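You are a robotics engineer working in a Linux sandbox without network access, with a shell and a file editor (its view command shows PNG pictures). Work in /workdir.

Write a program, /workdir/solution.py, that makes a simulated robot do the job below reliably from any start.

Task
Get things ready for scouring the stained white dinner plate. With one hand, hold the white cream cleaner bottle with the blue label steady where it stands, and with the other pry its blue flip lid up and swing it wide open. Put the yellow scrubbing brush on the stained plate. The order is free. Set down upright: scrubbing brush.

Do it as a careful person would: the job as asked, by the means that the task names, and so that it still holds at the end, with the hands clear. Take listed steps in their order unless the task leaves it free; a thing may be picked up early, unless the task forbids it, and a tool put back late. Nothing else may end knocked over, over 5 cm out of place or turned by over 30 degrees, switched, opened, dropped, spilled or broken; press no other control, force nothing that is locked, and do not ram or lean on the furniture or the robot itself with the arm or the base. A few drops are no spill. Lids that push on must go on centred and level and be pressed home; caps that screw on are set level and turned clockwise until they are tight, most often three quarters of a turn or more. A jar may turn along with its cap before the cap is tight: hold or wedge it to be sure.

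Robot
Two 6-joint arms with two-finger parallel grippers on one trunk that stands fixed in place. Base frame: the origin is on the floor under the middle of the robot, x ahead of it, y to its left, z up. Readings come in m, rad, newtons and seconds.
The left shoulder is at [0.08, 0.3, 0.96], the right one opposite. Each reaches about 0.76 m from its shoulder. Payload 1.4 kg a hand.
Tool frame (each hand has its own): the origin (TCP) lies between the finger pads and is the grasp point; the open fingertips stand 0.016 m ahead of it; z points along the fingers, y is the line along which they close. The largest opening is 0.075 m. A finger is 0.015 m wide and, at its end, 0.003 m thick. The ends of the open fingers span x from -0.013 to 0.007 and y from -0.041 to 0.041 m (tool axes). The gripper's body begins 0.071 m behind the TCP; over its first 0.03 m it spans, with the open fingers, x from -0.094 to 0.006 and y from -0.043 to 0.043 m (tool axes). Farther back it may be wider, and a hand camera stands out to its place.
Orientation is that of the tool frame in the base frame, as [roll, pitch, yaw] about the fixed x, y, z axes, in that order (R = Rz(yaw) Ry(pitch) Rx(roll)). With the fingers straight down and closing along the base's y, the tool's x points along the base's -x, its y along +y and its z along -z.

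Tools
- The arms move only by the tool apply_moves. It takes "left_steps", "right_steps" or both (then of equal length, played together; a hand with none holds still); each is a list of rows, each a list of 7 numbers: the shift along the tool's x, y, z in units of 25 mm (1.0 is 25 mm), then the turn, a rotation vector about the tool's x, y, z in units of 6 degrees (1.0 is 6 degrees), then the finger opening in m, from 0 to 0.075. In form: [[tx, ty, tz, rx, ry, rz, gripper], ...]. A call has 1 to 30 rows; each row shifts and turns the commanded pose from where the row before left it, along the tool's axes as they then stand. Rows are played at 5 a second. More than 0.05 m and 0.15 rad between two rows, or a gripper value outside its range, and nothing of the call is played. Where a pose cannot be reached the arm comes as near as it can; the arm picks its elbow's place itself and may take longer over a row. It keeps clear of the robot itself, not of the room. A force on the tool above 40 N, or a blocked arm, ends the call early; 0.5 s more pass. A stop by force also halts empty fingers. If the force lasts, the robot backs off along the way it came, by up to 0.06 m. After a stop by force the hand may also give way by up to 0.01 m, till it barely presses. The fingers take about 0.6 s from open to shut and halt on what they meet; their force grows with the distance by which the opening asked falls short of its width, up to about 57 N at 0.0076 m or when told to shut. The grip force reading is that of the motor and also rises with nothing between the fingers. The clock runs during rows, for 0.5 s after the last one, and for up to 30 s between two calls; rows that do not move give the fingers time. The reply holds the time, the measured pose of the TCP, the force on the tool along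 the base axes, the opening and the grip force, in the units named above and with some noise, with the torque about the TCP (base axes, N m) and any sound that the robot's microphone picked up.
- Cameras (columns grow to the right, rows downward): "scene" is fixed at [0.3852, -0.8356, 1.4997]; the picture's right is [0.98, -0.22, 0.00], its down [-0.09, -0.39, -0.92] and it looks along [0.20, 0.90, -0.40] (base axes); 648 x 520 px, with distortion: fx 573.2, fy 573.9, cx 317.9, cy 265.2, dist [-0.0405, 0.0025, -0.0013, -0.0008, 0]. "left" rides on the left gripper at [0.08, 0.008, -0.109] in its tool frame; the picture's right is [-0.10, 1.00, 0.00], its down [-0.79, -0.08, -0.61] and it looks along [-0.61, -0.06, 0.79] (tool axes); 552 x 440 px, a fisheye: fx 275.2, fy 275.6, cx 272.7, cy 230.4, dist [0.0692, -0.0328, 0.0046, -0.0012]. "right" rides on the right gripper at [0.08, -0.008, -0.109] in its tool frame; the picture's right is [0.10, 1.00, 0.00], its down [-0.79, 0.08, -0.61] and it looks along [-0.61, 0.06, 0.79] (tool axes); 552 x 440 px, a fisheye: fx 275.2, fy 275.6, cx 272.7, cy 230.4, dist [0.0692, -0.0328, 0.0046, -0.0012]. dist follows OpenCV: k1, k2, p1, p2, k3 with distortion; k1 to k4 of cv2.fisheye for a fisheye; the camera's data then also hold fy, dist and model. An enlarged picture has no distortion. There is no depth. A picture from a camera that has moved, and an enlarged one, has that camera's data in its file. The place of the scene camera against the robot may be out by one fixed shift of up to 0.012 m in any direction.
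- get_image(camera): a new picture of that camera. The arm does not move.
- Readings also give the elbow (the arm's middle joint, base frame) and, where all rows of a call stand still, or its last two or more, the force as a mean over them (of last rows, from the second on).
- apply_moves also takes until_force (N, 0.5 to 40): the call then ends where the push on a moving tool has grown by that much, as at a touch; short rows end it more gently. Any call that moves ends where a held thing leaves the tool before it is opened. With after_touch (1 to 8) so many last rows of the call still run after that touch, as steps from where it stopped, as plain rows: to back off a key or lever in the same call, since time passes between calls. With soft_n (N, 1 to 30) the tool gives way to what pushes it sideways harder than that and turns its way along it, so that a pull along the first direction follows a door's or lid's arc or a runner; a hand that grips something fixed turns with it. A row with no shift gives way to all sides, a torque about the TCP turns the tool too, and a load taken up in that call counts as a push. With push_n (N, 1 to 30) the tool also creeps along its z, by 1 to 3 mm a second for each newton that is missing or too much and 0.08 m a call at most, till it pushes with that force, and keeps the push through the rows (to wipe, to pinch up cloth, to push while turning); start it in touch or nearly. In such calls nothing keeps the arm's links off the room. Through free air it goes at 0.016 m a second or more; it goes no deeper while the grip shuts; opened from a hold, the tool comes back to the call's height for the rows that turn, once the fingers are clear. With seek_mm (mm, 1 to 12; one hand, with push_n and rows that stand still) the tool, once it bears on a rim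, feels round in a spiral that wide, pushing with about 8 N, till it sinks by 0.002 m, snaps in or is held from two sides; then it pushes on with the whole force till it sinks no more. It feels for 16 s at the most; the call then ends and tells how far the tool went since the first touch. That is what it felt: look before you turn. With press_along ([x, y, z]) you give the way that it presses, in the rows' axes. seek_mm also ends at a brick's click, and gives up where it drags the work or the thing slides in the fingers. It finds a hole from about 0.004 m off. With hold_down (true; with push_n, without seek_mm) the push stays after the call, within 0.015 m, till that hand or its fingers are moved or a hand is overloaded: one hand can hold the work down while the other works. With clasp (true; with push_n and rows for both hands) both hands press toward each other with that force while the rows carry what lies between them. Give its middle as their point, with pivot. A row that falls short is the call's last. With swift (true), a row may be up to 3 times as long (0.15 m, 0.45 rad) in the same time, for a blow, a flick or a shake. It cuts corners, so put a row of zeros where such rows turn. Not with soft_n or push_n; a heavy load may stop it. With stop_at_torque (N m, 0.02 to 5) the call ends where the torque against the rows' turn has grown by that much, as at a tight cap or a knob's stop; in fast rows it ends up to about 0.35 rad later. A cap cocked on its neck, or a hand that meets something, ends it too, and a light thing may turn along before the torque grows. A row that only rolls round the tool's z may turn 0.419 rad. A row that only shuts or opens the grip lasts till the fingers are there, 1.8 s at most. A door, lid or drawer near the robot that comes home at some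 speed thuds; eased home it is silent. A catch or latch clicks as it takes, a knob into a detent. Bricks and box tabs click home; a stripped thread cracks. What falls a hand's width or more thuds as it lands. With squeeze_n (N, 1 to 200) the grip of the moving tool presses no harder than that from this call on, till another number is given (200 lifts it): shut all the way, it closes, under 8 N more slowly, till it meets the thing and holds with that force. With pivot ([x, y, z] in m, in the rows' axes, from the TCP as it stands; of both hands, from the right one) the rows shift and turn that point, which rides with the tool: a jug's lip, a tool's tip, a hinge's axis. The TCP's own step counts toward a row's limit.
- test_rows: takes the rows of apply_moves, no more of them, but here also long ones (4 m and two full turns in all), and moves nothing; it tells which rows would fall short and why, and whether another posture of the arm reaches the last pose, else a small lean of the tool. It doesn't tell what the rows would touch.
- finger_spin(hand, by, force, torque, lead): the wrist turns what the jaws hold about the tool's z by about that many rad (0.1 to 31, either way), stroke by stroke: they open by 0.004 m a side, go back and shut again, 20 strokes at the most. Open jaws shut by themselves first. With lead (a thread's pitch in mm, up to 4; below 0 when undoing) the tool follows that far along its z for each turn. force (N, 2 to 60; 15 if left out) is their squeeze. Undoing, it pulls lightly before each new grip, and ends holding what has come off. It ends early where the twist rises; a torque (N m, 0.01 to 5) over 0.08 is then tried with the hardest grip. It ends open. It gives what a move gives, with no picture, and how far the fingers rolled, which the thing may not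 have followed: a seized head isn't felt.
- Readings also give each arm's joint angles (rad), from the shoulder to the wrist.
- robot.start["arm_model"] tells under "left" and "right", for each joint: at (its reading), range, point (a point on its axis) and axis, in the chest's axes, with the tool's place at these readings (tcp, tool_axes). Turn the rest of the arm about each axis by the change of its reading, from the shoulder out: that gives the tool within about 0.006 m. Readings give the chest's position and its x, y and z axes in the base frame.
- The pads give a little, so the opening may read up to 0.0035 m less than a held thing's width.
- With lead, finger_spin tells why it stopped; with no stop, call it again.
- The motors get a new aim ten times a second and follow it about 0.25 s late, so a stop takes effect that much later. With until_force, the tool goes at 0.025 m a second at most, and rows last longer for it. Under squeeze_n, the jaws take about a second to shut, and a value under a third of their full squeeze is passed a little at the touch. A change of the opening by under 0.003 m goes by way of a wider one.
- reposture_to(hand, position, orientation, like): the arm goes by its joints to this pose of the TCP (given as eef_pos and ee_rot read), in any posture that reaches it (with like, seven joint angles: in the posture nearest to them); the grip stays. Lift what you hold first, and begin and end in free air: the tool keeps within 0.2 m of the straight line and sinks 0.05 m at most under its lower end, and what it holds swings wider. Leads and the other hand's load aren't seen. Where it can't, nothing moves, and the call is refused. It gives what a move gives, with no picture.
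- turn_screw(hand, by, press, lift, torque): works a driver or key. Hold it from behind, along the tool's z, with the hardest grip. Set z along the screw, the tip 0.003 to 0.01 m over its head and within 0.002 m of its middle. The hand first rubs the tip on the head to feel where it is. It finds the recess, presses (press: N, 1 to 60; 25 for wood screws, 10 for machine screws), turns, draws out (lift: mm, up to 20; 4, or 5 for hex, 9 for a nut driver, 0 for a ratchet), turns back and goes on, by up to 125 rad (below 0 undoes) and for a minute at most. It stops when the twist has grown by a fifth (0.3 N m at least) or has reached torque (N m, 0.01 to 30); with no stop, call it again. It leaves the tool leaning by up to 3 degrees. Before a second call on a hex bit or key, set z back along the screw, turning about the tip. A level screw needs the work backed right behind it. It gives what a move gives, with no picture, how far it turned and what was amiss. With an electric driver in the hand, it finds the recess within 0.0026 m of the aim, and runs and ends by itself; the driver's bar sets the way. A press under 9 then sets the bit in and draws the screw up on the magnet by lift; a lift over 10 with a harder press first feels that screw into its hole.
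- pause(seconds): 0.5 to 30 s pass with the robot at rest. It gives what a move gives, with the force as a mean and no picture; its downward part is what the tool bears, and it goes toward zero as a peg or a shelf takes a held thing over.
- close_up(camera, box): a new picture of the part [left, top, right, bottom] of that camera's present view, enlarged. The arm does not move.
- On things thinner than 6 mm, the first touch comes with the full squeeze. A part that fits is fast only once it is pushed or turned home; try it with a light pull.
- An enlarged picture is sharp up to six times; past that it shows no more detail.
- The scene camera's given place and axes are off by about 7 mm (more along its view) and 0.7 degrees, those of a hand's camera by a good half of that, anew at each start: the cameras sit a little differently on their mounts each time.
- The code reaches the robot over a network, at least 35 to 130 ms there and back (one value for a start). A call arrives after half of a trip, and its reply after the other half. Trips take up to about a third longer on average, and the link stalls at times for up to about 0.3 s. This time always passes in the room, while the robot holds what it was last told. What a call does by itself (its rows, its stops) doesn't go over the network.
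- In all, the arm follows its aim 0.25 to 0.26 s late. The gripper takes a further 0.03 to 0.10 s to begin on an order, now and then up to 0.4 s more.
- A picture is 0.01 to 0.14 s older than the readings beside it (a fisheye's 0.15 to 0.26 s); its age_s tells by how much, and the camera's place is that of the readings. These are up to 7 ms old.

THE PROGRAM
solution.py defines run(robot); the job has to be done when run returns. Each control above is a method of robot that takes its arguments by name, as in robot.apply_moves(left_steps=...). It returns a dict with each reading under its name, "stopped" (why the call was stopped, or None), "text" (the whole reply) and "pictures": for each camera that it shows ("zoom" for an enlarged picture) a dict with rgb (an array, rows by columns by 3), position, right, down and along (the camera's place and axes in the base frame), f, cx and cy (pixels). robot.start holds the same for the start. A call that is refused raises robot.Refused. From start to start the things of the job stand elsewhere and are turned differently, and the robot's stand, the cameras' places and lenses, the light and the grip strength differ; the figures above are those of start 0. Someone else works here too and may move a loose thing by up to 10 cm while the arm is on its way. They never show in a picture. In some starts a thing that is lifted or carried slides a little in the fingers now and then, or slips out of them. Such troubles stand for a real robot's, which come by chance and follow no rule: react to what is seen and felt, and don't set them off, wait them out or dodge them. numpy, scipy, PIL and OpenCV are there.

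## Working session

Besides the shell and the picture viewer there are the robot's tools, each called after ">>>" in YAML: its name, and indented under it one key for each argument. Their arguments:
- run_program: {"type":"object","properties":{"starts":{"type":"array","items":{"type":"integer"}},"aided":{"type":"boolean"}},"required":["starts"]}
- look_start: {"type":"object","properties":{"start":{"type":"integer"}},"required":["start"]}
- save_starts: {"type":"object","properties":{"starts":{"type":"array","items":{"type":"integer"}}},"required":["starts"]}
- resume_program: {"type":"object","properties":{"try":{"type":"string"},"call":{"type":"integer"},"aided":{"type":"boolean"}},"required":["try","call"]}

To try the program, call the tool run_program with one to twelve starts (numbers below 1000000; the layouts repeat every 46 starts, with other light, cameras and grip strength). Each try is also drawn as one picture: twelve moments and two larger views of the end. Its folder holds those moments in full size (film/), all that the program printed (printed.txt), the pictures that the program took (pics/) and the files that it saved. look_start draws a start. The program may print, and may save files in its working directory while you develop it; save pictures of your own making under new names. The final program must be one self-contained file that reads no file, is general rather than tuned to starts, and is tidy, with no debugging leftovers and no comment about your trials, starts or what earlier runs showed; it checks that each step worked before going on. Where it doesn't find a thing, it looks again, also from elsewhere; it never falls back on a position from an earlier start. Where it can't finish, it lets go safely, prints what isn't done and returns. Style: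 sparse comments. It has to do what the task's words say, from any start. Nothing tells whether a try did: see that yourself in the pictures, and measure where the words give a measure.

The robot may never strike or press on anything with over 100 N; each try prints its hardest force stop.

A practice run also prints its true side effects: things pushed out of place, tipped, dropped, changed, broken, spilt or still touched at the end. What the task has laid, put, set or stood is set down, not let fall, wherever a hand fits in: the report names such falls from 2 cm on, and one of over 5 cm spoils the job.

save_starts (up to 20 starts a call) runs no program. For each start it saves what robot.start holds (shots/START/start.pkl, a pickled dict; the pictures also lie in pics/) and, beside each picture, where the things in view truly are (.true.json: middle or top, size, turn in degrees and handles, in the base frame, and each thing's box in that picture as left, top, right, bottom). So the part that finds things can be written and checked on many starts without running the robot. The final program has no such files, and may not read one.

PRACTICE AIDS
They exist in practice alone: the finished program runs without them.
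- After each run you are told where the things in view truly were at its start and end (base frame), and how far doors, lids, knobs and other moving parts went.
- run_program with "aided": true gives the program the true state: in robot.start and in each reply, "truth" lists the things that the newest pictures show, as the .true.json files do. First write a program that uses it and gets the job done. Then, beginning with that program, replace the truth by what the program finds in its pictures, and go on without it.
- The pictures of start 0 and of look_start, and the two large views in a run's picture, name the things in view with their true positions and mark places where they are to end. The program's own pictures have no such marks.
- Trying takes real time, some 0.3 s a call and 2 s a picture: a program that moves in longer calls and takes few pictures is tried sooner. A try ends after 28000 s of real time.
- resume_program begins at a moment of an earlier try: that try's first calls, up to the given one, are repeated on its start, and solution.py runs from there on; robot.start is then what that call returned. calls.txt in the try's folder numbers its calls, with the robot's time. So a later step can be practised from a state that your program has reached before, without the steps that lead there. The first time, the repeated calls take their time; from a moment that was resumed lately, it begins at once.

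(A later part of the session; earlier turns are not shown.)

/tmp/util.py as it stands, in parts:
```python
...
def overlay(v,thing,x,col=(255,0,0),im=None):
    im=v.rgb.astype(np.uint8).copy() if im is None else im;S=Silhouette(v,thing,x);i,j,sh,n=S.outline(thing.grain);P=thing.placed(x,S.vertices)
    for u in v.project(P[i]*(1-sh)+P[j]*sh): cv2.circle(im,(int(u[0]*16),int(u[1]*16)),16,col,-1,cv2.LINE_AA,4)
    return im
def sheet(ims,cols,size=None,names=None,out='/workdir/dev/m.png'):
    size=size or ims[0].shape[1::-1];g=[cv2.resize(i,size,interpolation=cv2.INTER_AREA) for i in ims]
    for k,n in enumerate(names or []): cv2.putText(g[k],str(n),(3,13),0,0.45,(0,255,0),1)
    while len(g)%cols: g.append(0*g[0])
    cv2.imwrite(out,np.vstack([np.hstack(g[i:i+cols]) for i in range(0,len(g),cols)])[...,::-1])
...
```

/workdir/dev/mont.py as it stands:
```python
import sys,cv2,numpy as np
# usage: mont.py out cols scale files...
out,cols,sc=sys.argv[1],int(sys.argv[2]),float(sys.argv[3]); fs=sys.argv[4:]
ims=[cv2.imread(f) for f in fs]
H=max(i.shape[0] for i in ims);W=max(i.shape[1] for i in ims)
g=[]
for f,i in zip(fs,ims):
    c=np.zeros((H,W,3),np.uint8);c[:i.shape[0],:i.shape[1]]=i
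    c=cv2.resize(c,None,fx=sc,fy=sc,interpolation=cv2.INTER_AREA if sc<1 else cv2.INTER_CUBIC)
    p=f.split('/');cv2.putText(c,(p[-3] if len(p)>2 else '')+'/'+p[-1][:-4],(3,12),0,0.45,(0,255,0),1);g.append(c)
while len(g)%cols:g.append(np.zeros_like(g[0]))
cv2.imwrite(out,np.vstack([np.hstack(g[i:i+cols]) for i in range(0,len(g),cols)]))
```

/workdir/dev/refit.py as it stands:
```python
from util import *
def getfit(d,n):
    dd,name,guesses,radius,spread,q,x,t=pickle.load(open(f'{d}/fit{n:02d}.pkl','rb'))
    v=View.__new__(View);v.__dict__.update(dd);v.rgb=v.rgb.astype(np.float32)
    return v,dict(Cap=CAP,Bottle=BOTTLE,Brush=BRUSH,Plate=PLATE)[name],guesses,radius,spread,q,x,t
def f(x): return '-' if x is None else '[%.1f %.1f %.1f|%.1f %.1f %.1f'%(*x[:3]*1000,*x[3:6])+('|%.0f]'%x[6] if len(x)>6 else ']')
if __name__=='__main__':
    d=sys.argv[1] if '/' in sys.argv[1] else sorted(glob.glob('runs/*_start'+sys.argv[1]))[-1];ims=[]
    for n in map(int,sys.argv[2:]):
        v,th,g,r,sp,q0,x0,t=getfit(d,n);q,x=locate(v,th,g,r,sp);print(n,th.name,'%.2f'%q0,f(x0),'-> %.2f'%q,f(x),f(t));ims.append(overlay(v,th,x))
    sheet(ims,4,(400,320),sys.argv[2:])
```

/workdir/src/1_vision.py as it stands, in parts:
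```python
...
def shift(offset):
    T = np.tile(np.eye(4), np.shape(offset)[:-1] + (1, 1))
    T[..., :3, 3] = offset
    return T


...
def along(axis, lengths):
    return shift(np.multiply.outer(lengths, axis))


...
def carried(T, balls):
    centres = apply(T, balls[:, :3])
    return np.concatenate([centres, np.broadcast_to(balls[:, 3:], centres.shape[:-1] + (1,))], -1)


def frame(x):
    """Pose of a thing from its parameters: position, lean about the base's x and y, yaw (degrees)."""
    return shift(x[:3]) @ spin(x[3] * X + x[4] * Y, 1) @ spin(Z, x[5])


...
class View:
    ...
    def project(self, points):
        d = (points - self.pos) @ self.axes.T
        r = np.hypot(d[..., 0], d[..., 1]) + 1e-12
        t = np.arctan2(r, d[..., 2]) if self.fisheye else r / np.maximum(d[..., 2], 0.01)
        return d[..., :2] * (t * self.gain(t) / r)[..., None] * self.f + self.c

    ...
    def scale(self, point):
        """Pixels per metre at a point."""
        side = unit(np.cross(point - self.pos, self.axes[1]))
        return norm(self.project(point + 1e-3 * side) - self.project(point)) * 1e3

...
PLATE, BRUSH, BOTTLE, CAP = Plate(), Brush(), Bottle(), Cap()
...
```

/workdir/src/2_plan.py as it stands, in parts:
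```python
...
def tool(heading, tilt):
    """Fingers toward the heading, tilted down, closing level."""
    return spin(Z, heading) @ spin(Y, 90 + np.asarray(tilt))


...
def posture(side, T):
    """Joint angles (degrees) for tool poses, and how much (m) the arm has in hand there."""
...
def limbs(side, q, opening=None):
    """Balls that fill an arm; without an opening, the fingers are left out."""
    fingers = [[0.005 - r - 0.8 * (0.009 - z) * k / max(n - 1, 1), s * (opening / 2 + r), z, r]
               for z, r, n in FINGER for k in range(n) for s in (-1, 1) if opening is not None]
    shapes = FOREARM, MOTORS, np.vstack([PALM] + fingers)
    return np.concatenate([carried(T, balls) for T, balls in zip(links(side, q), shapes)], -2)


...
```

View /workdir/dev/m.png

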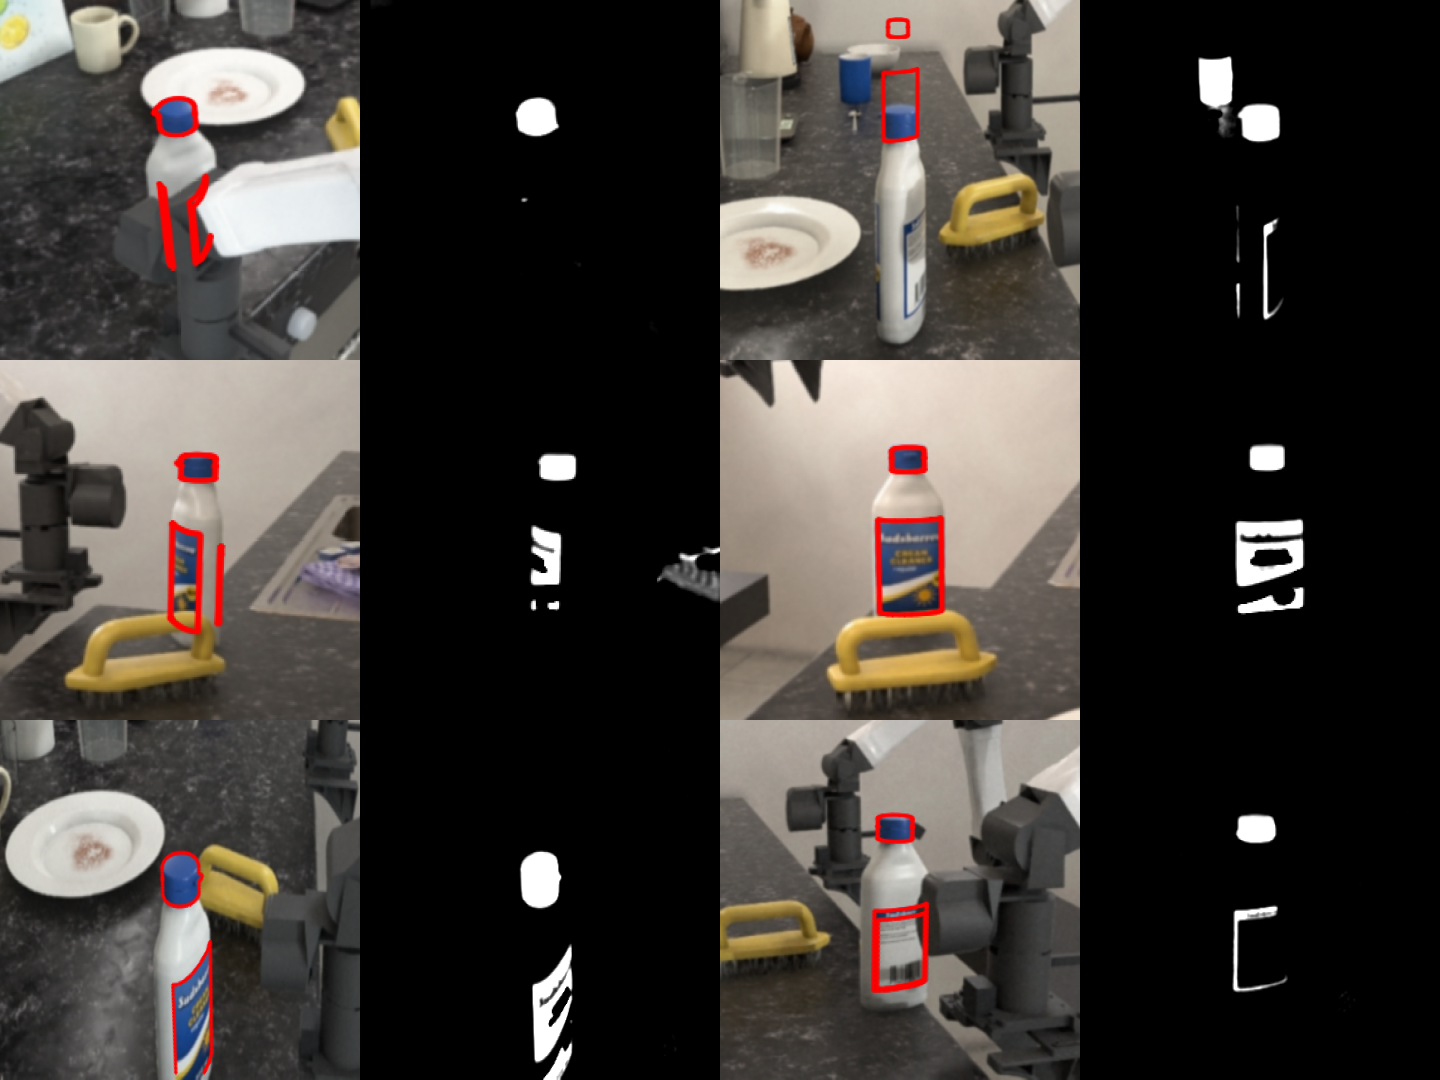

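>>> run_program:
  starts: [40,38,33,25]
  aided: true

```text
start 40: the program ran to its end; ended at 416 s after 324 calls; force stops 0; side effects: cream cleaner tipped; cream cleaner was pushed out of place; picture: runs/031_start40/film.png
truly, at the start (base frame, m): cream cleaner middle [0.533, 0.294, 1.003], turned -53.0 degrees; cream cleaner flip lid middle [0.533, 0.294, 1.11], turned to -0.0 degrees (shut 0.0, open 150.0); scrubbing brush middle [0.532, 0.098, 0.942], turned -137.0 degrees; dinner plate middle [0.718, -0.17, 0.912], turned -179.0 degrees; dishwasher power button middle [0.395, 0.18, 0.771], slid to -0.0 (shut 0.0, open 0.002); dishwasher start button middle [0.395, -0.16, 0.771], slid to -0.0 (shut 0.0, open 0.002); dishwasher program dial middle [0.386, 0.12, 0.777], turned to 0.0 degrees (shut 0.0, open 240.0); middle cupboard drawer middle [0.606, -0.486, 0.771], slid to 0.0 (shut 0.0, open 0.473)
truly, at the end (base frame, m): cream cleaner middle [0.466, 0.253, 0.923], turned -30.0 degrees; cream cleaner flip lid middle [0.412, 0.16, 0.923], turned to 0.0 degrees (shut 0.0, open 150.0); scrubbing brush middle [0.715, -0.172, 0.948], turned -168.0 degrees; dinner plate middle [0.718, -0.17, 0.912], turned -179.0 degrees; dishwasher power button middle [0.395, 0.18, 0.771], slid to -0.0 (shut 0.0, open 0.002); dishwasher start button middle [0.395, -0.16, 0.771], slid to -0.0 (shut 0.0, open 0.002); dishwasher program dial middle [0.386, 0.12, 0.777], turned to 0.0 degrees (shut 0.0, open 240.0)
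truly, parts that move: cream cleaner flip lid turns from 0 (shut) to 150 (open) degrees: -0 at the start, -0 to -0 on the way, 0 at the end; dishwasher power button slides from 0 (shut) to 2 (open) mm: -0 at the start, -0 to -0 on the way, -0 at the end; dishwasher start button slides from 0 (shut) to 2 (open) mm: -0 at the start, -0 to -0 on the way, -0 at the end; dishwasher program dial turns from 0 (shut) to 240 (open) degrees: 0 at the start, 0 to 0 on the way, 0 at the end; middle cupboard drawer slides from 0 (shut) to 473 (open) mm: 0 at the start, 0 to 0 on the way, 0 at the end; pull nozzle slides from 0 (shut) to 4 (open) mm: -0 at the start, -0 to -0 on the way, -0 at the end; plug ring turns from 0 (shut) to 100 (open) degrees: -0 at the start, -0 to -0 on the way, -0 at the end
the right hand was stopped: stopped in row 10 (right hand): the held thing left the tool; the commanded pose is now the measured one
the left hand does not see the lid
the left hand does not see the lid
the bottle is out of reach of one hand
the bottle is out of reach of one hand
the bottle is out of reach
the bottle is out of reach
Not done: the bottle's lid is not wide open.
Not done: the bottle is not back in its place.

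start 38: the program ran to its end; ended at 328 s after 222 calls; force stops 0; side effects: none; picture: runs/031_start38/film.png
truly, at the start (base frame, m): cream cleaner middle [0.627, 0.216, 1.003], turned 0.0 degrees; cream cleaner flip lid middle [0.627, 0.216, 1.11], turned to -0.0 degrees (shut 0.0, open 150.0); scrubbing brush middle [0.476, 0.078, 0.942], turned -124.0 degrees; dinner plate middle [0.752, 0.024, 0.912], turned 169.0 degrees; dishwasher power button middle [0.445, 0.28, 0.771], slid to -0.0 (shut 0.0, open 0.002); dishwasher program dial middle [0.436, 0.22, 0.777], turned to 0.0 degrees (shut 0.0, open 240.0); dishwasher start button middle [0.445, -0.06, 0.771], slid to -0.0 (shut 0.0, open 0.002); middle cupboard drawer middle [0.656, -0.386, 0.771], slid to 0.0 (shut 0.0, open 0.473)
truly, at the end (base frame, m): cream cleaner middle [0.626, 0.215, 1.003], turned 1.0 degrees; cream cleaner flip lid middle [0.625, 0.253, 1.117], turned to 139.0 degrees (shut 0.0, open 150.0); scrubbing brush middle [0.721, 0.034, 0.956], turned -178.0 degrees; dinner plate middle [0.752, 0.024, 0.912], turned 169.0 degrees; dishwasher program dial middle [0.436, 0.22, 0.777], turned to 0.0 degrees (shut 0.0, open 240.0)
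truly, parts that move: cream cleaner flip lid turns from 0 (shut) to 150 (open) degrees: -0 at the start, -0 to 139 on the way, 139 at the end; dishwasher power button slides from 0 (shut) to 2 (open) mm: -0 at the start, -0 to -0 on the way, -0 at the end; dishwasher program dial turns from 0 (shut) to 240 (open) degrees: 0 at the start, 0 to 0 on the way, 0 at the end; dishwasher start button slides from 0 (shut) to 2 (open) mm: -0 at the start, -0 to -0 on the way, -0 at the end; middle cupboard drawer slides from 0 (shut) to 473 (open) mm: 0 at the start, 0 to 0 on the way, 0 at the end; pull nozzle slides from 0 (shut) to 4 (open) mm: -0 at the start, -0 to -0 on the way, -0 at the end
the right hand was stopped: stopped in row 11 (right hand): the held thing left the tool; the commanded pose is now the measured one

start 33: the program ran to its end; ended at 643 s after 427 calls; force stops 0; side effects: none; picture: runs/031_start33/film.png
truly, at the start (base frame, m): cream cleaner middle [0.526, 0.284, 1.003], turned -25.0 degrees; cream cleaner flip lid middle [0.526, 0.284, 1.11], turned to -0.0 degrees (shut 0.0, open 150.0); scrubbing brush middle [0.506, -0.146, 0.942], turned 130.0 degrees; dinner plate middle [0.752, -0.087, 0.912], turned 87.0 degrees; dishwasher power button middle [0.395, 0.28, 0.771], slid to -0.0 (shut 0.0, open 0.002); dishwasher program dial middle [0.386, 0.22, 0.777], turned to 0.0 degrees (shut 0.0, open 240.0); dishwasher start button middle [0.395, -0.06, 0.771], slid to -0.0 (shut 0.0, open 0.002); middle cupboard drawer middle [0.606, -0.386, 0.771], slid to 0.0 (shut 0.0, open 0.473); teaspoon middle [0.65, -0.55, 0.907], turned -90.0 degrees
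truly, at the end (base frame, m): cream cleaner middle [0.518, 0.276, 1.003], turned -33.0 degrees; cream cleaner flip lid middle [0.539, 0.309, 1.116], turned to 143.3 degrees (shut 0.0, open 150.0); scrubbing brush middle [0.728, -0.096, 0.955], turned -169.0 degrees; dinner plate middle [0.752, -0.087, 0.912], turned 87.0 degrees; dishwasher program dial middle [0.386, 0.22, 0.777], turned to 0.0 degrees (shut 0.0, open 240.0)
truly, parts that move: cream cleaner flip lid turns from 0 (shut) to 150 (open) degrees: -0 at the start, -0 to 143.3 on the way, 143.3 at the end; dishwasher power button slides from 0 (shut) to 2 (open) mm: -0 at the start, -0 to -0 on the way, -0 at the end; dishwasher program dial turns from 0 (shut) to 240 (open) degrees: 0 at the start, 0 to 0 on the way, 0 at the end; dishwasher start button slides from 0 (shut) to 2 (open) mm: -0 at the start, -0 to -0 on the way, -0 at the end; middle cupboard drawer slides from 0 (shut) to 473 (open) mm: 0 at the start, 0 to 0 on the way, 0 at the end
the left hand does not see the lid
the left hand does not see the lid

start 25: the program ran to its end; ended at 362 s after 252 calls; force stops 0; side effects: none; picture: runs/031_start25/film.png
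truly, at the start (base frame, m): cream cleaner middle [0.621, 0.212, 1.003], turned 84.0 degrees; cream cleaner flip lid middle [0.621, 0.212, 1.11], turned to -0.0 degrees (shut 0.0, open 150.0); scrubbing brush middle [0.623, -0.103, 0.942], turned 89.0 degrees; dinner plate middle [0.82, -0.159, 0.912], turned -90.0 degrees; dishwasher start button middle [0.445, -0.26, 0.771], slid to -0.0 (shut 0.0, open 0.002); dishwasher power button middle [0.445, 0.08, 0.771], slid to -0.0 (shut 0.0, open 0.002); dishwasher program dial middle [0.436, 0.02, 0.777], turned to 0.0 degrees (shut 0.0, open 240.0)
truly, at the end (base frame, m): cream cleaner middle [0.618, 0.203, 1.003], turned 80.0 degrees; cream cleaner flip lid middle [0.58, 0.21, 1.116], turned to 142.3 degrees (shut 0.0, open 150.0); scrubbing brush middle [0.783, -0.168, 0.956], turned 38.0 degrees; dinner plate middle [0.82, -0.159, 0.912], turned -90.0 degrees; dishwasher start button middle [0.445, -0.26, 0.771], slid to -0.0 (shut 0.0, open 0.002)
truly, parts that move: cream cleaner flip lid turns from 0 (shut) to 150 (open) degrees: -0 at the start, -0 to 144.2 on the way, 142.3 at the end; dishwasher start button slides from 0 (shut) to 2 (open) mm: -0 at the start, -0 to -0 on the way, -0 at the end; dishwasher power button slides from 0 (shut) to 2 (open) mm: -0 at the start, -0 to -0 on the way, -0 at the end; dishwasher program dial turns from 0 (shut) to 240 (open) degrees: 0 at the start, 0 to 0 on the way, 0 at the end; middle cupboard drawer slides from 0 (shut) to 473 (open) mm: 0 at the start, 0 to 0 on the way, 0 at the end; pull nozzle slides from 0 (shut) to 4 (open) mm: -0 at the start, -0 to -0 on the way, -0 at the end
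the right hand does not see the bottle where it was
the right hand does not see the bottle where it was
```

```bash
cd /workdir && python dev/sum.py; grep -v settle runs/031_start40/dbg.txt | sed -n '/plan hold/,$p' | cut -c1-125 | head -40
```

```text
25(25) |brush 5.9 -1 h-15 t20 r-36 05Brq0.33 J24 |hold 12.4 -1 h-24 t-26 r0 z-34 14Boq0.39 15Boq0.44 16Boq0.09 * the right hand does not see the bottle where it was |hold 12.3 -1 h-24 t-26 r0 z-34 20Boq0.39 22Boq0.18 * the right hand does not see the bottle where it was |hold 12.4 -1 h-36 t-26 r0 z-34 26Boq0.43 J46 0/0 J39 0/0 1/0 J39 28/25 J40 55/52^3.0 50/52^3.0 J40 74/76^4.0 71/76^3.0 70/76^3.0 J40 99/100^4.0 J40 118/118^4.0 123/124^3.0 126/124^3.0 J40 136/136^4.0 J40 145/141^4.0 S143/142
33(33) |brush 4.4 -1 h-169 t23 r24 J26 |hold 30.0 |hold 15.6 -1 h96 t-26 r0 z-34 J45 |hold 16.1 -1 h96 t-26 r0 z-34 J39 0/0 J0 0/0 J0 0/0 J0 0/0 J0 0/0 S0/0 |hold 15.9 -1 h96 t-26 r0 z-34 J39 62Caq0.19 0/0 * the left hand does not see the lid S0/0 |hold 15.9 -1 h96 t-26 r0 z-34 J39 76Caq0.27 0/0 * the left hand does not see the lid S0/0 |hold 15.8 -1 h96 t-26 r0 z-34 J39 90Caq0.41 5/0 92Caq0.42 5/0 J37 36/36 35/36 34/36 J36 80/81 81/81 J35 109/109 J35 !c397   ['left : row 8 (row 8: joint 4 at its end ; short by 0.004 m and 0.052 rad)'] 133/133 134/133 J39 146/143 S145/143
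38(38) |brush 5.3 -1 h-172 t18 r24 J26 !c36  stopped in row 11 (right hand): the held thing left the tool;  [] * the right hand was stopped: stopped in row 11 (right hand): the held thing left the tool; the commanded pose is now the measured one 11Brq0.24 |brush 5.3 -1 h-172 t18 r24 J26 |hold 11.7 -1 h48 t-26 r0 z-34 28Boq0.44 J42 0/0 J39 41/37 35/37 J40 55/59 57/57 56/57 J38 95/93 J38 !c180   ['left : row 4 (row 4: joint 4 at its end ; short by 0.005 m and 0.035 rad)'] 101/96 99/96 J38 122/121 J38 !c195   ['left : row 6 (row 6: joint 4 at its end ; short by 0.004 m and 0.017 rad)'] 137/131 139/131 J39 143/139 141/139
40(40) 04Boq0.11 |brush 1.0 -1 h180 t30 r0 J25 !c38  stopped in row 10 (right hand): the held thing left the tool;  [] * the right hand was stopped: stopped in row 10 (right hand): the held thing left the tool; the commanded pose is now the measured one 15Boq0.12 |brush 1.0 -1 h180 t30 r0 J25 |hold 30.0 |hold 13.8 -1 h108 t-26 r0 z-34 J45 |hold 21.5 -1 h108 t-18 r0 z-32 J49 45Caq0.28 0/0 * the left hand does not see the lid |hold 21.0 -1 h108 t-18 r0 z-32 J45 58Caq0.23 0/0^3.0 * the left hand does not see the lid 60Boq0.06 61Boq0.13 62Boq0.17 63Boq0.17 64Boq0.13 |hold 30.0 |hold 30.0 |hold 30.0 |hold 30.0 |hold 30.0 |hold 30.0 |hold 30.0 |hold 30.0 * the bottle is out of reach of one hand 68Boq0.0 69Boq0.13 70Boq0.17 71Boq0.17 |hold 30.0 |hold 30.0 |hold 30.0 |hold 30.0 |hold 30.0 |hold 30.0 |hold 30.0 |hold 30.0 * the bottle is out of reach of one hand 75Boq0.0 76Boq0.13 77Boq0.18 78Boq0.16 * the bottle is out of reach 82Boq0.0 83Boq0.13 84Boq0.17 85Boq0.16 * the bottle is out of reach 89Boq0.0 90Boq0.13 91Boq0.18 92Boq0.17 * Not done: the bottle's lid is not wide open. * Not done: the bottle is not back in its place.
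plan hold 30.0
plan hold 13.8 -1 h108 t-26 r0 z-34
fit27 c99 Bottle q0.67 [542 327 1098|-0.1 0.0 305.7|-0] true [533 294 1106|0.0 0.0 -53.0|-0] H 0.11
fit28 c101 Bottle q0.67 [543 323 1099|0.2 0.1 305.7|-0] true [533 294 1106|0.0 0.0 -53.0|-0] H 0.11
fit29 c102 Bottle q0.77 [538 290 1110|0.5 -0.7 307.2|-0] true [533 294 1106|0.0 0.0 -53.0|-0] H 0.05
fit30 c107 Bottle q0.78 [537 288 1108|1.0 -0.3 307.1|-0] true [533 294 1106|0.0 0.0 -53.0|-0] H 0.015
fit31 c112 Bottle q0.74 [537 288 1107|1.1 -0.2 306.7|-0] true [533 294 1106|0.0 0.0 -53.0|-0] H 0.015
fit32 c117 Bottle q0.59 [536 291 1107|0.4 -0.7 306.1|-0] true [533 294 1106|0.0 0.0 -53.0|-0] H 0.01
  c120 jaws left (0, 40) 0.0451 [-0.4  0.6  0.1] [-0.1 -0.   0.3]
fit33 c130 Plate q0.78 [727 -152 900|-0.7 -0.1 0.1] true [718 -170 900|0.0 0.0 -179.0] H 0.04
fit34 c132 Bottle q0.69 [533 316 1098|-0.2 0.0 307.1|-0] true [523 284 1106|0.0 0.0 -52.0|-0] H 0.04
fit35 c134 Brush q0.94 [724 -153 903|-2.0 -0.7 190.8] true [715 -172 906|0.0 0.0 -168.0] H 0.04
plan hold 21.5 -1 h108 t-18 r0 z-32
fit36 c137 Bottle q0.66 [533 317 1098|-0.1 0.1 307.0|-0] true [523 284 1106|0.0 0.0 -52.0|-0] H 0.11
fit37 c139 Bottle q0.67 [532 318 1098|-0.2 0.0 307.0|-0] true [523 284 1106|0.0 0.0 -52.0|-0] H 0.11
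fit38 c140 Bottle q0.76 [528 284 1107|-1.0 1.7 309.2|-0] true [523 284 1106|0.0 0.0 -52.0|-0] H 0.05
fit39 c147 Bottle q0.81 [529 283 1107|-0.9 1.6 309.0|-0] true [523 284 1106|0.0 0.0 -52.0|-0] H 0.015
fit40 c154 Bottle q0.76 [530 282 1108|-0.7 1.5 308.8|-0] true [523 284 1106|0.0 0.0 -52.0|-0] H 0.015
fit41 c159 Bottle q0.55 [530 283 1110|-0.6 1.2 308.9|-0] true [523 284 1106|0.0 0.0 -52.0|-0] H 0.01
  c166 jaws right (0, 40) 0.0494 [-0.9 -1.4 -0. ] [ 0.5 -0.1 -0.1]
fit42 c171 Bottle q0.59 [529 282 1100|1.1 -0.5 305.9|-0] true [522 283 1106|1.0 0.0 -52.0|-0] H 0.05
fit43 c178 Bottle q0.57 [528 285 1101|1.0 -0.4 305.0|-0] true [522 283 1106|1.0 0.0 -52.0|-0] H 0.015
fit44 c185 Bottle q0.52 [527 286 1101|0.8 -0.2 305.4|-0] true [521 284 1106|1.0 0.0 -52.0|-0] H 0.015
fit45 c192 Cap q0.28 [525 279 1101|1.6 1.0 305.4|0] true [523 282 1106|1.0 0.0 -52.0|-0] H 
* the left hand does not see the lid
fit46 c201 Plate q0.78 [727 -152 900|-0.7 -0.1 0.1] true [718 -170 900|0.0 0.0 -179.0] H 0.04
fit47 c203 Bottle q0.68 [532 317 1098|-0.1 0.1 306.8|-0] true [523 284 1106|0.0 0.0 -52.0|-0] H 0.04
fit48 c205 Brush q0.94 [724 -153 903|-2.0 -0.7 190.8] true [715 -172 906|0.0 0.0 -168.0] H 0.04
plan hold 21.0 -1 h108 t-18 r0 z-32
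fit49 c208 Bottle q0.58 [532 318 1098|-0.3 0.1 306.7|-0] true [523 284 1106|0.0 0.0 -52.0|-0] H 0.11
fit50 c210 Bottle q0.65 [532 318 1098|-0.2 0.1 306.7|-0] true [523 284 1106|0.0 0.0 -52.0|-0] H 0.11
fit51 c211 Bottle q0.80 [527 284 1107|-1.0 1.8 308.5|-0] true [523 284 1106|0.0 0.0 -52.0|-0] H 0.05
fit52 c216 Bottle q0.82 [528 283 1107|-0.8 1.6 308.6|-0] true [523 284 1106|0.0 0.0 -52.0|-0] H 0.015
fit53 c221 Bottle q0.76 [528 283 1108|-0.7 1.5 308.7|-0] true [523 284 1106|0.0 0.0 -52.0|-0] H 0.015
fit54 c228 Bottle q0.55 [529 282 1110|-0.6 1.4 308.2|-0] true [523 284 1106|0.0 0.0 -52.0|-0] H 0.01
  c235 jaws right (0, 40) 0.0454 [-0.5 -1.  -0.1] [ 0.1 -0.  -0.1]
fit55 c240 Bottle q0.60 [529 283 1098|1.2 -0.9 306.2|-0] true [522 283 1106|1.0 0.0 -52.0|-0] H 0.05
fit56 c247 Bottle q0.56 [525 288 1101|0.8 -0.8 305.2|-0] true [520 284 1106|1.0 0.0 -52.0|-0] H 0.015
fit57 c254 Bottle q0.51 [527 283 1100|1.1 0.0 304.7|-0] true [521 283 1106|1.0 0.0 -52.0|-0] H 0.015
fit58 c261 Cap q0.23 [526 276 1099|2.4 1.3 304.6|0] true [526 279 1106|3.0 0.0 -53.0|-0] H 
```

View /workdir/runs/031_start40/film.png

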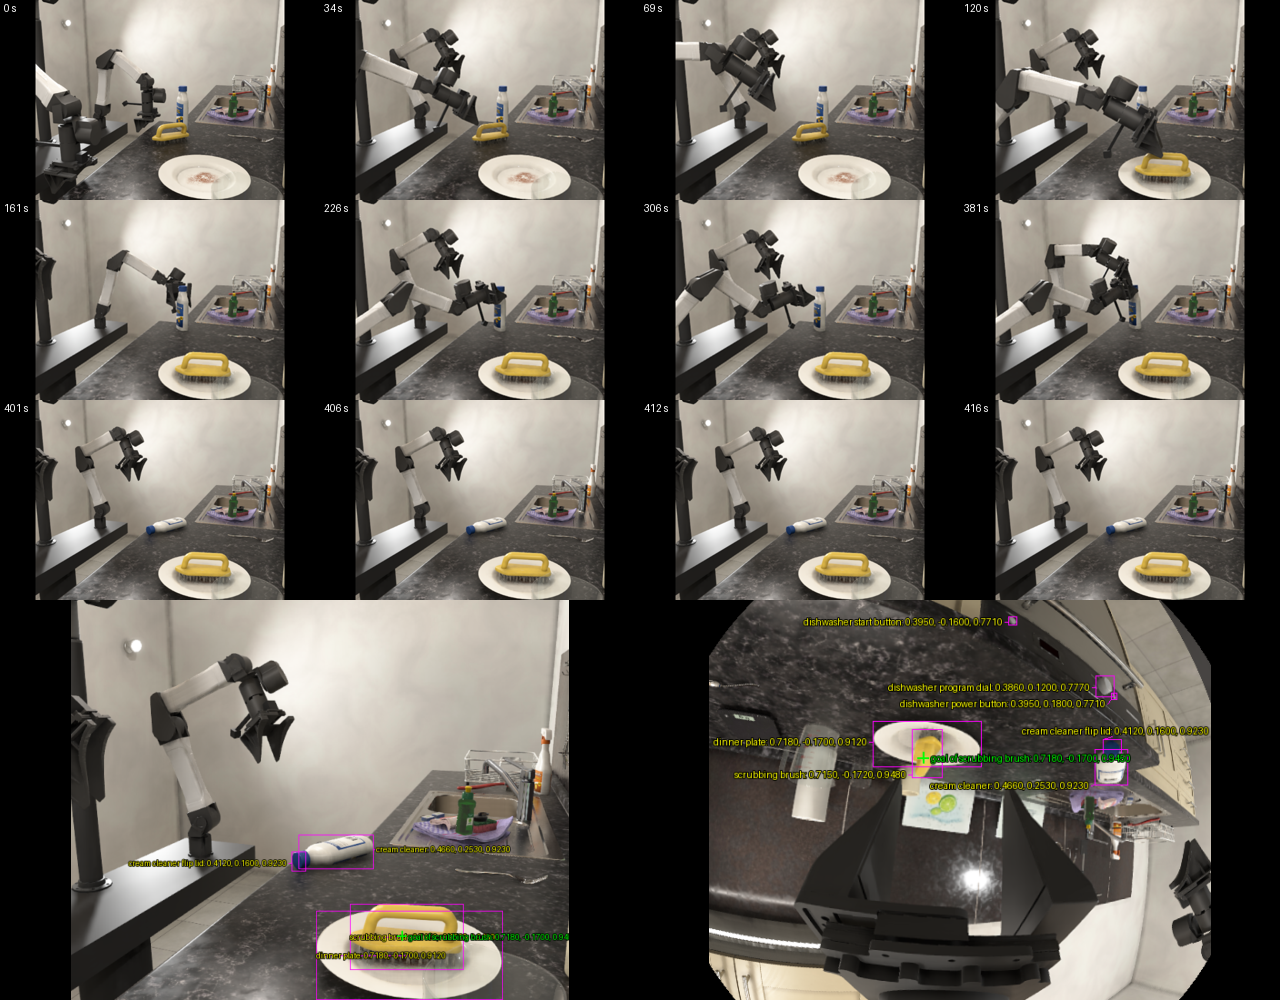

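```bash
cd /workdir && grep -v settle runs/031_start33/dbg.txt | sed -n '/z-34/,$p' | cut -c1-125 | sed -n 14,40p; python dev/mont.py dev/m.png 4 0.6 runs/031_start40/fit{41,43,44,45}.jpg runs/031_start33/fit{36,37,38,40}.jpg runs/031_start25/fit{14,15,16,26}.jpg
```

```text
fit24 c98 Bottle q0.82 [526 293 1102|-1.7 -0.0 335.0|-0] true [515 274 1106|0.0 0.0 -24.0|-0] S 0.11
fit25 c99 Bottle q0.63 [506 279 1124|1.1 0.4 336.3|-0] true [515 274 1106|0.0 0.0 -24.0|-0] H 0.05
fit26 c104 Bottle q0.77 [508 277 1127|2.4 -0.2 336.2|0] true [515 274 1106|0.0 0.0 -24.0|-0] H 0.015
fit27 c107 Bottle q0.58 [505 276 1124|1.9 0.5 335.7|0] true [515 274 1106|0.0 0.0 -24.0|-0] H 0.015
fit28 c110 Bottle q0.47 [506 275 1123|2.0 0.7 335.2|-0] true [515 274 1106|0.0 0.0 -24.0|-0] H 0.01
  c113 jaws right (0, 40) 0.0393 [-11.6   0.9   3. ] [-0.1 -2.3 -0.4]
fit29 c118 Bottle q0.61 [518 274 1113|-3.7 9.9 339.0|-0] true [515 275 1106|0.0 0.0 -25.0|-0] H 0.05
fit30 c125 Bottle q0.58 [522 276 1109|-3.9 7.8 338.7|-0] true [515 274 1106|0.0 0.0 -25.0|-0] H 0.015
fit31 c130 Bottle q0.48 [521 277 1111|-3.9 8.1 339.3|-0] true [515 274 1106|0.0 0.0 -25.0|-0] H 0.015
fit32 c133 Cap q0.70 [544 302 1107|-6.2 6.0 339.3|-0] true [515 274 1106|0.0 0.0 -25.0|-0] H 
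fit33 c136 Cap q0.70 [535 296 1108|-7.9 6.9 339.2|-0] true [515 274 1106|0.0 0.0 -25.0|-0] H 
fit34 c143 Cap q0.73 [535 295 1107|-7.6 8.5 339.1|-0] true [515 274 1106|0.0 0.0 -25.0|-0] H 
  c144 jaws left (0, 200) 0.0 [-2.6 -1.5 -1.3] [ 0.4 -0.4 -0.3]
fit35 c147 Cap q0.76 [530 292 1107|-7.3 10.0 339.0|-0] true [515 274 1106|0.0 0.0 -25.0|-0] H 
fit36 c150 Cap q0.51 [541 292 1113|-5.4 11.1 339.0|-0] true [515 274 1106|0.0 0.0 -25.0|-0] H 
fit37 c155 Cap q0.53 [542 296 1110|-6.2 11.1 339.0|-0] true [515 274 1106|0.0 0.0 -25.0|-0] H 
fit38 c158 Cap q0.56 [540 294 1111|-6.2 11.3 339.1|-0] true [515 274 1106|0.0 0.0 -25.0|-0] H 
fit39 c163 Cap q0.55 [542 296 1111|-6.4 11.1 339.1|-0] true [515 274 1106|0.0 0.0 -25.0|-0] H 
  c164 jaws left (0, 200) 0.0 [ 0.1 -0.4 -0.2] [ 0. -0. -0.]
fit40 c167 Cap q0.56 [542 296 1111|-6.4 11.3 339.1|-0] true [515 274 1106|0.0 0.0 -25.0|-0] H 
fit41 c170 Cap q0.53 [542 294 1111|-6.4 11.8 339.3|-0] true [515 274 1106|0.0 0.0 -25.0|-0] H 
fit42 c173 Cap q0.54 [542 294 1111|-6.9 12.1 339.4|-0] true [515 274 1106|0.0 0.0 -25.0|-0] H 
  c174 jaws left (0, 200) 0.0 [-1.7 -1.  -0.1] [ 0.2 -0.4 -0.3]
fit43 c177 Cap q0.56 [542 296 1111|-7.7 12.5 339.3|-0] true [515 275 1106|0.0 0.0 -25.0|-0] H 
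fit44 c180 Cap q0.56 [542 295 1108|-8.1 13.4 339.3|-0] true [515 275 1106|0.0 0.0 -25.0|-0] H 
fit45 c187 Cap q0.57 [542 296 1107|-8.7 14.5 339.3|-0] true [515 275 1106|0.0 0.0 -25.0|-0] H 
fit46 c190 Cap q0.59 [542 296 1107|-9.4 15.3 339.4|-0] true [515 275 1106|0.0 0.0 -25.0|-0] H 
```

View /workdir/dev/m.png

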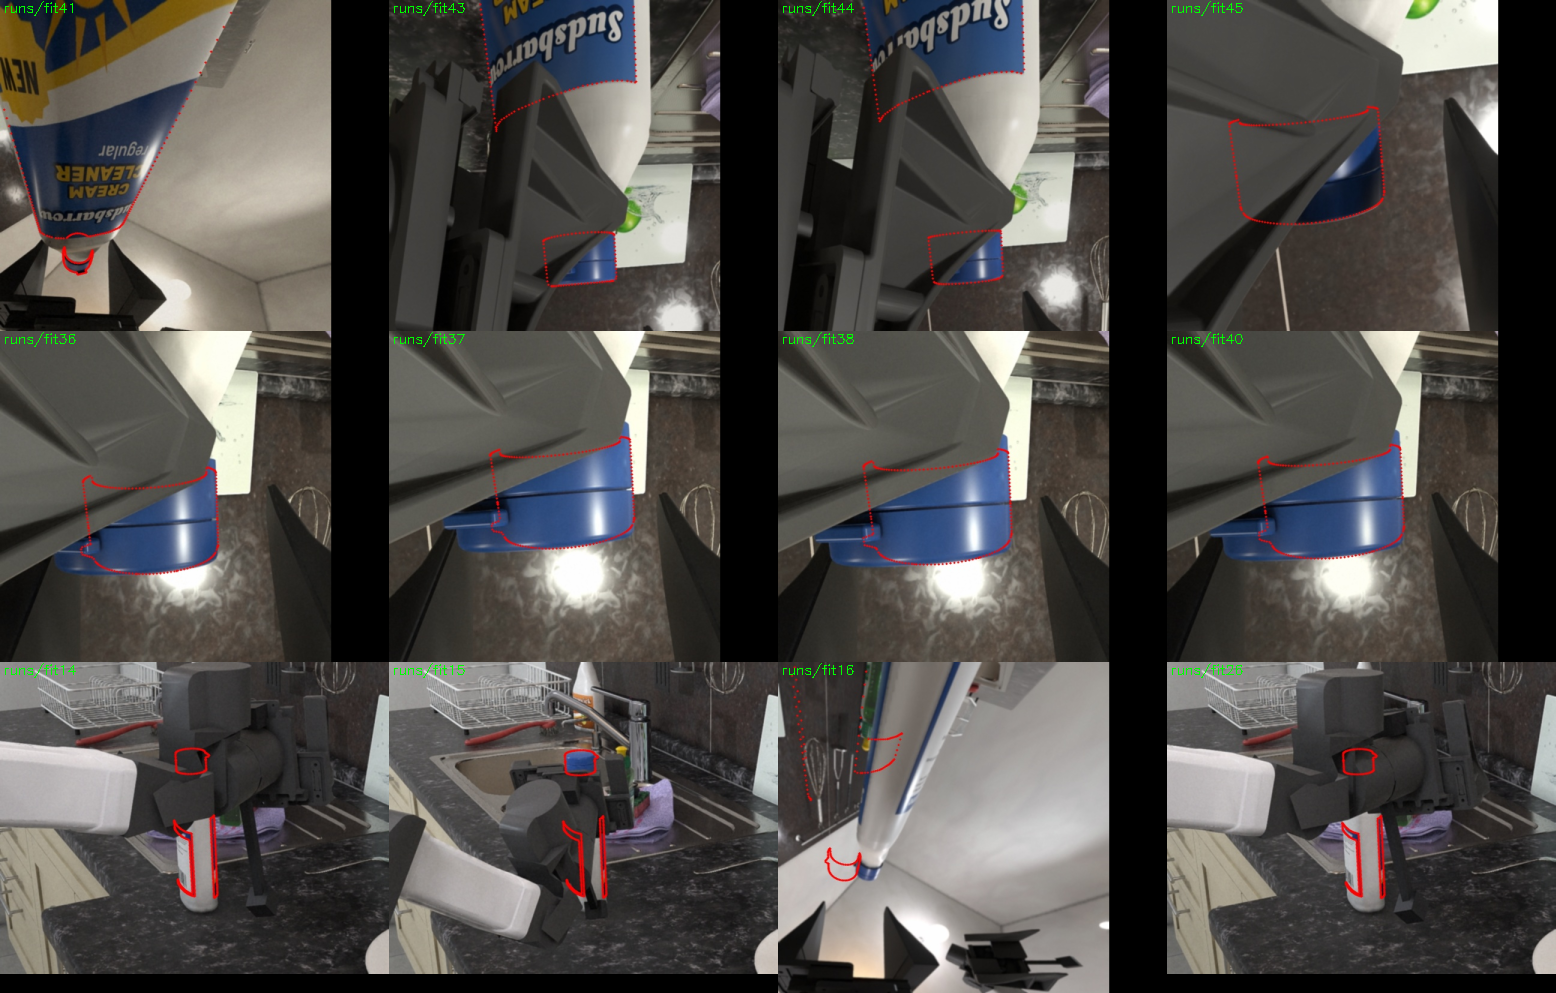

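```bash
cd /workdir && cat > dev/t17.py <<'E'
from refit import *
ims=[]
for d,n,m,h,t,dp in(('031_start40',45,44,108,-18,.002),('031_start40',44,43,108,-18,.002),('031_start33',32,31,96,-26,.02),('031_start33',31,30,96,-26,.02),('030_start8',47,43,0,0,0),('031_start33',90,89,96,-26,.02)):
    v,th,g,r,sp,q0,x0,tr=getfit('runs/'+d,n);x=getfit('runs/'+d,m)[6]
    G=shift(-0.03*Z)@tool(h,t)@along(-Z,dp) if h else shift(-0.09*Z)@tool(-7,12)@along(-Z,.002)
    side=-1 if h else 1
    B=limbs(side,posture(side,frame(np.r_[x[:3],0,0,x[5]])@G)[0],0.045);B=carried(frame(x)@inv(frame(np.r_[x[:3],0,0,x[5]])),B)
    im=overlay(v,BOTTLE,x,im=np.clip(255*(v.rgb/255)**0.6,0,255).astype(np.uint8).copy())
    for b in B[7:]:
        if (b[:3]-v.pos)@v.axes[2]>0.02: cv2.circle(im,tuple(v.project(b[:3]).astype(int).tolist()),int(v.scale(b[:3])*b[3]),(0,255,0),1,cv2.LINE_AA)
    ims.append(im)
sheet(ims,3,(480,440))
E
python dev/t17.py
```

```text
(no output)
```

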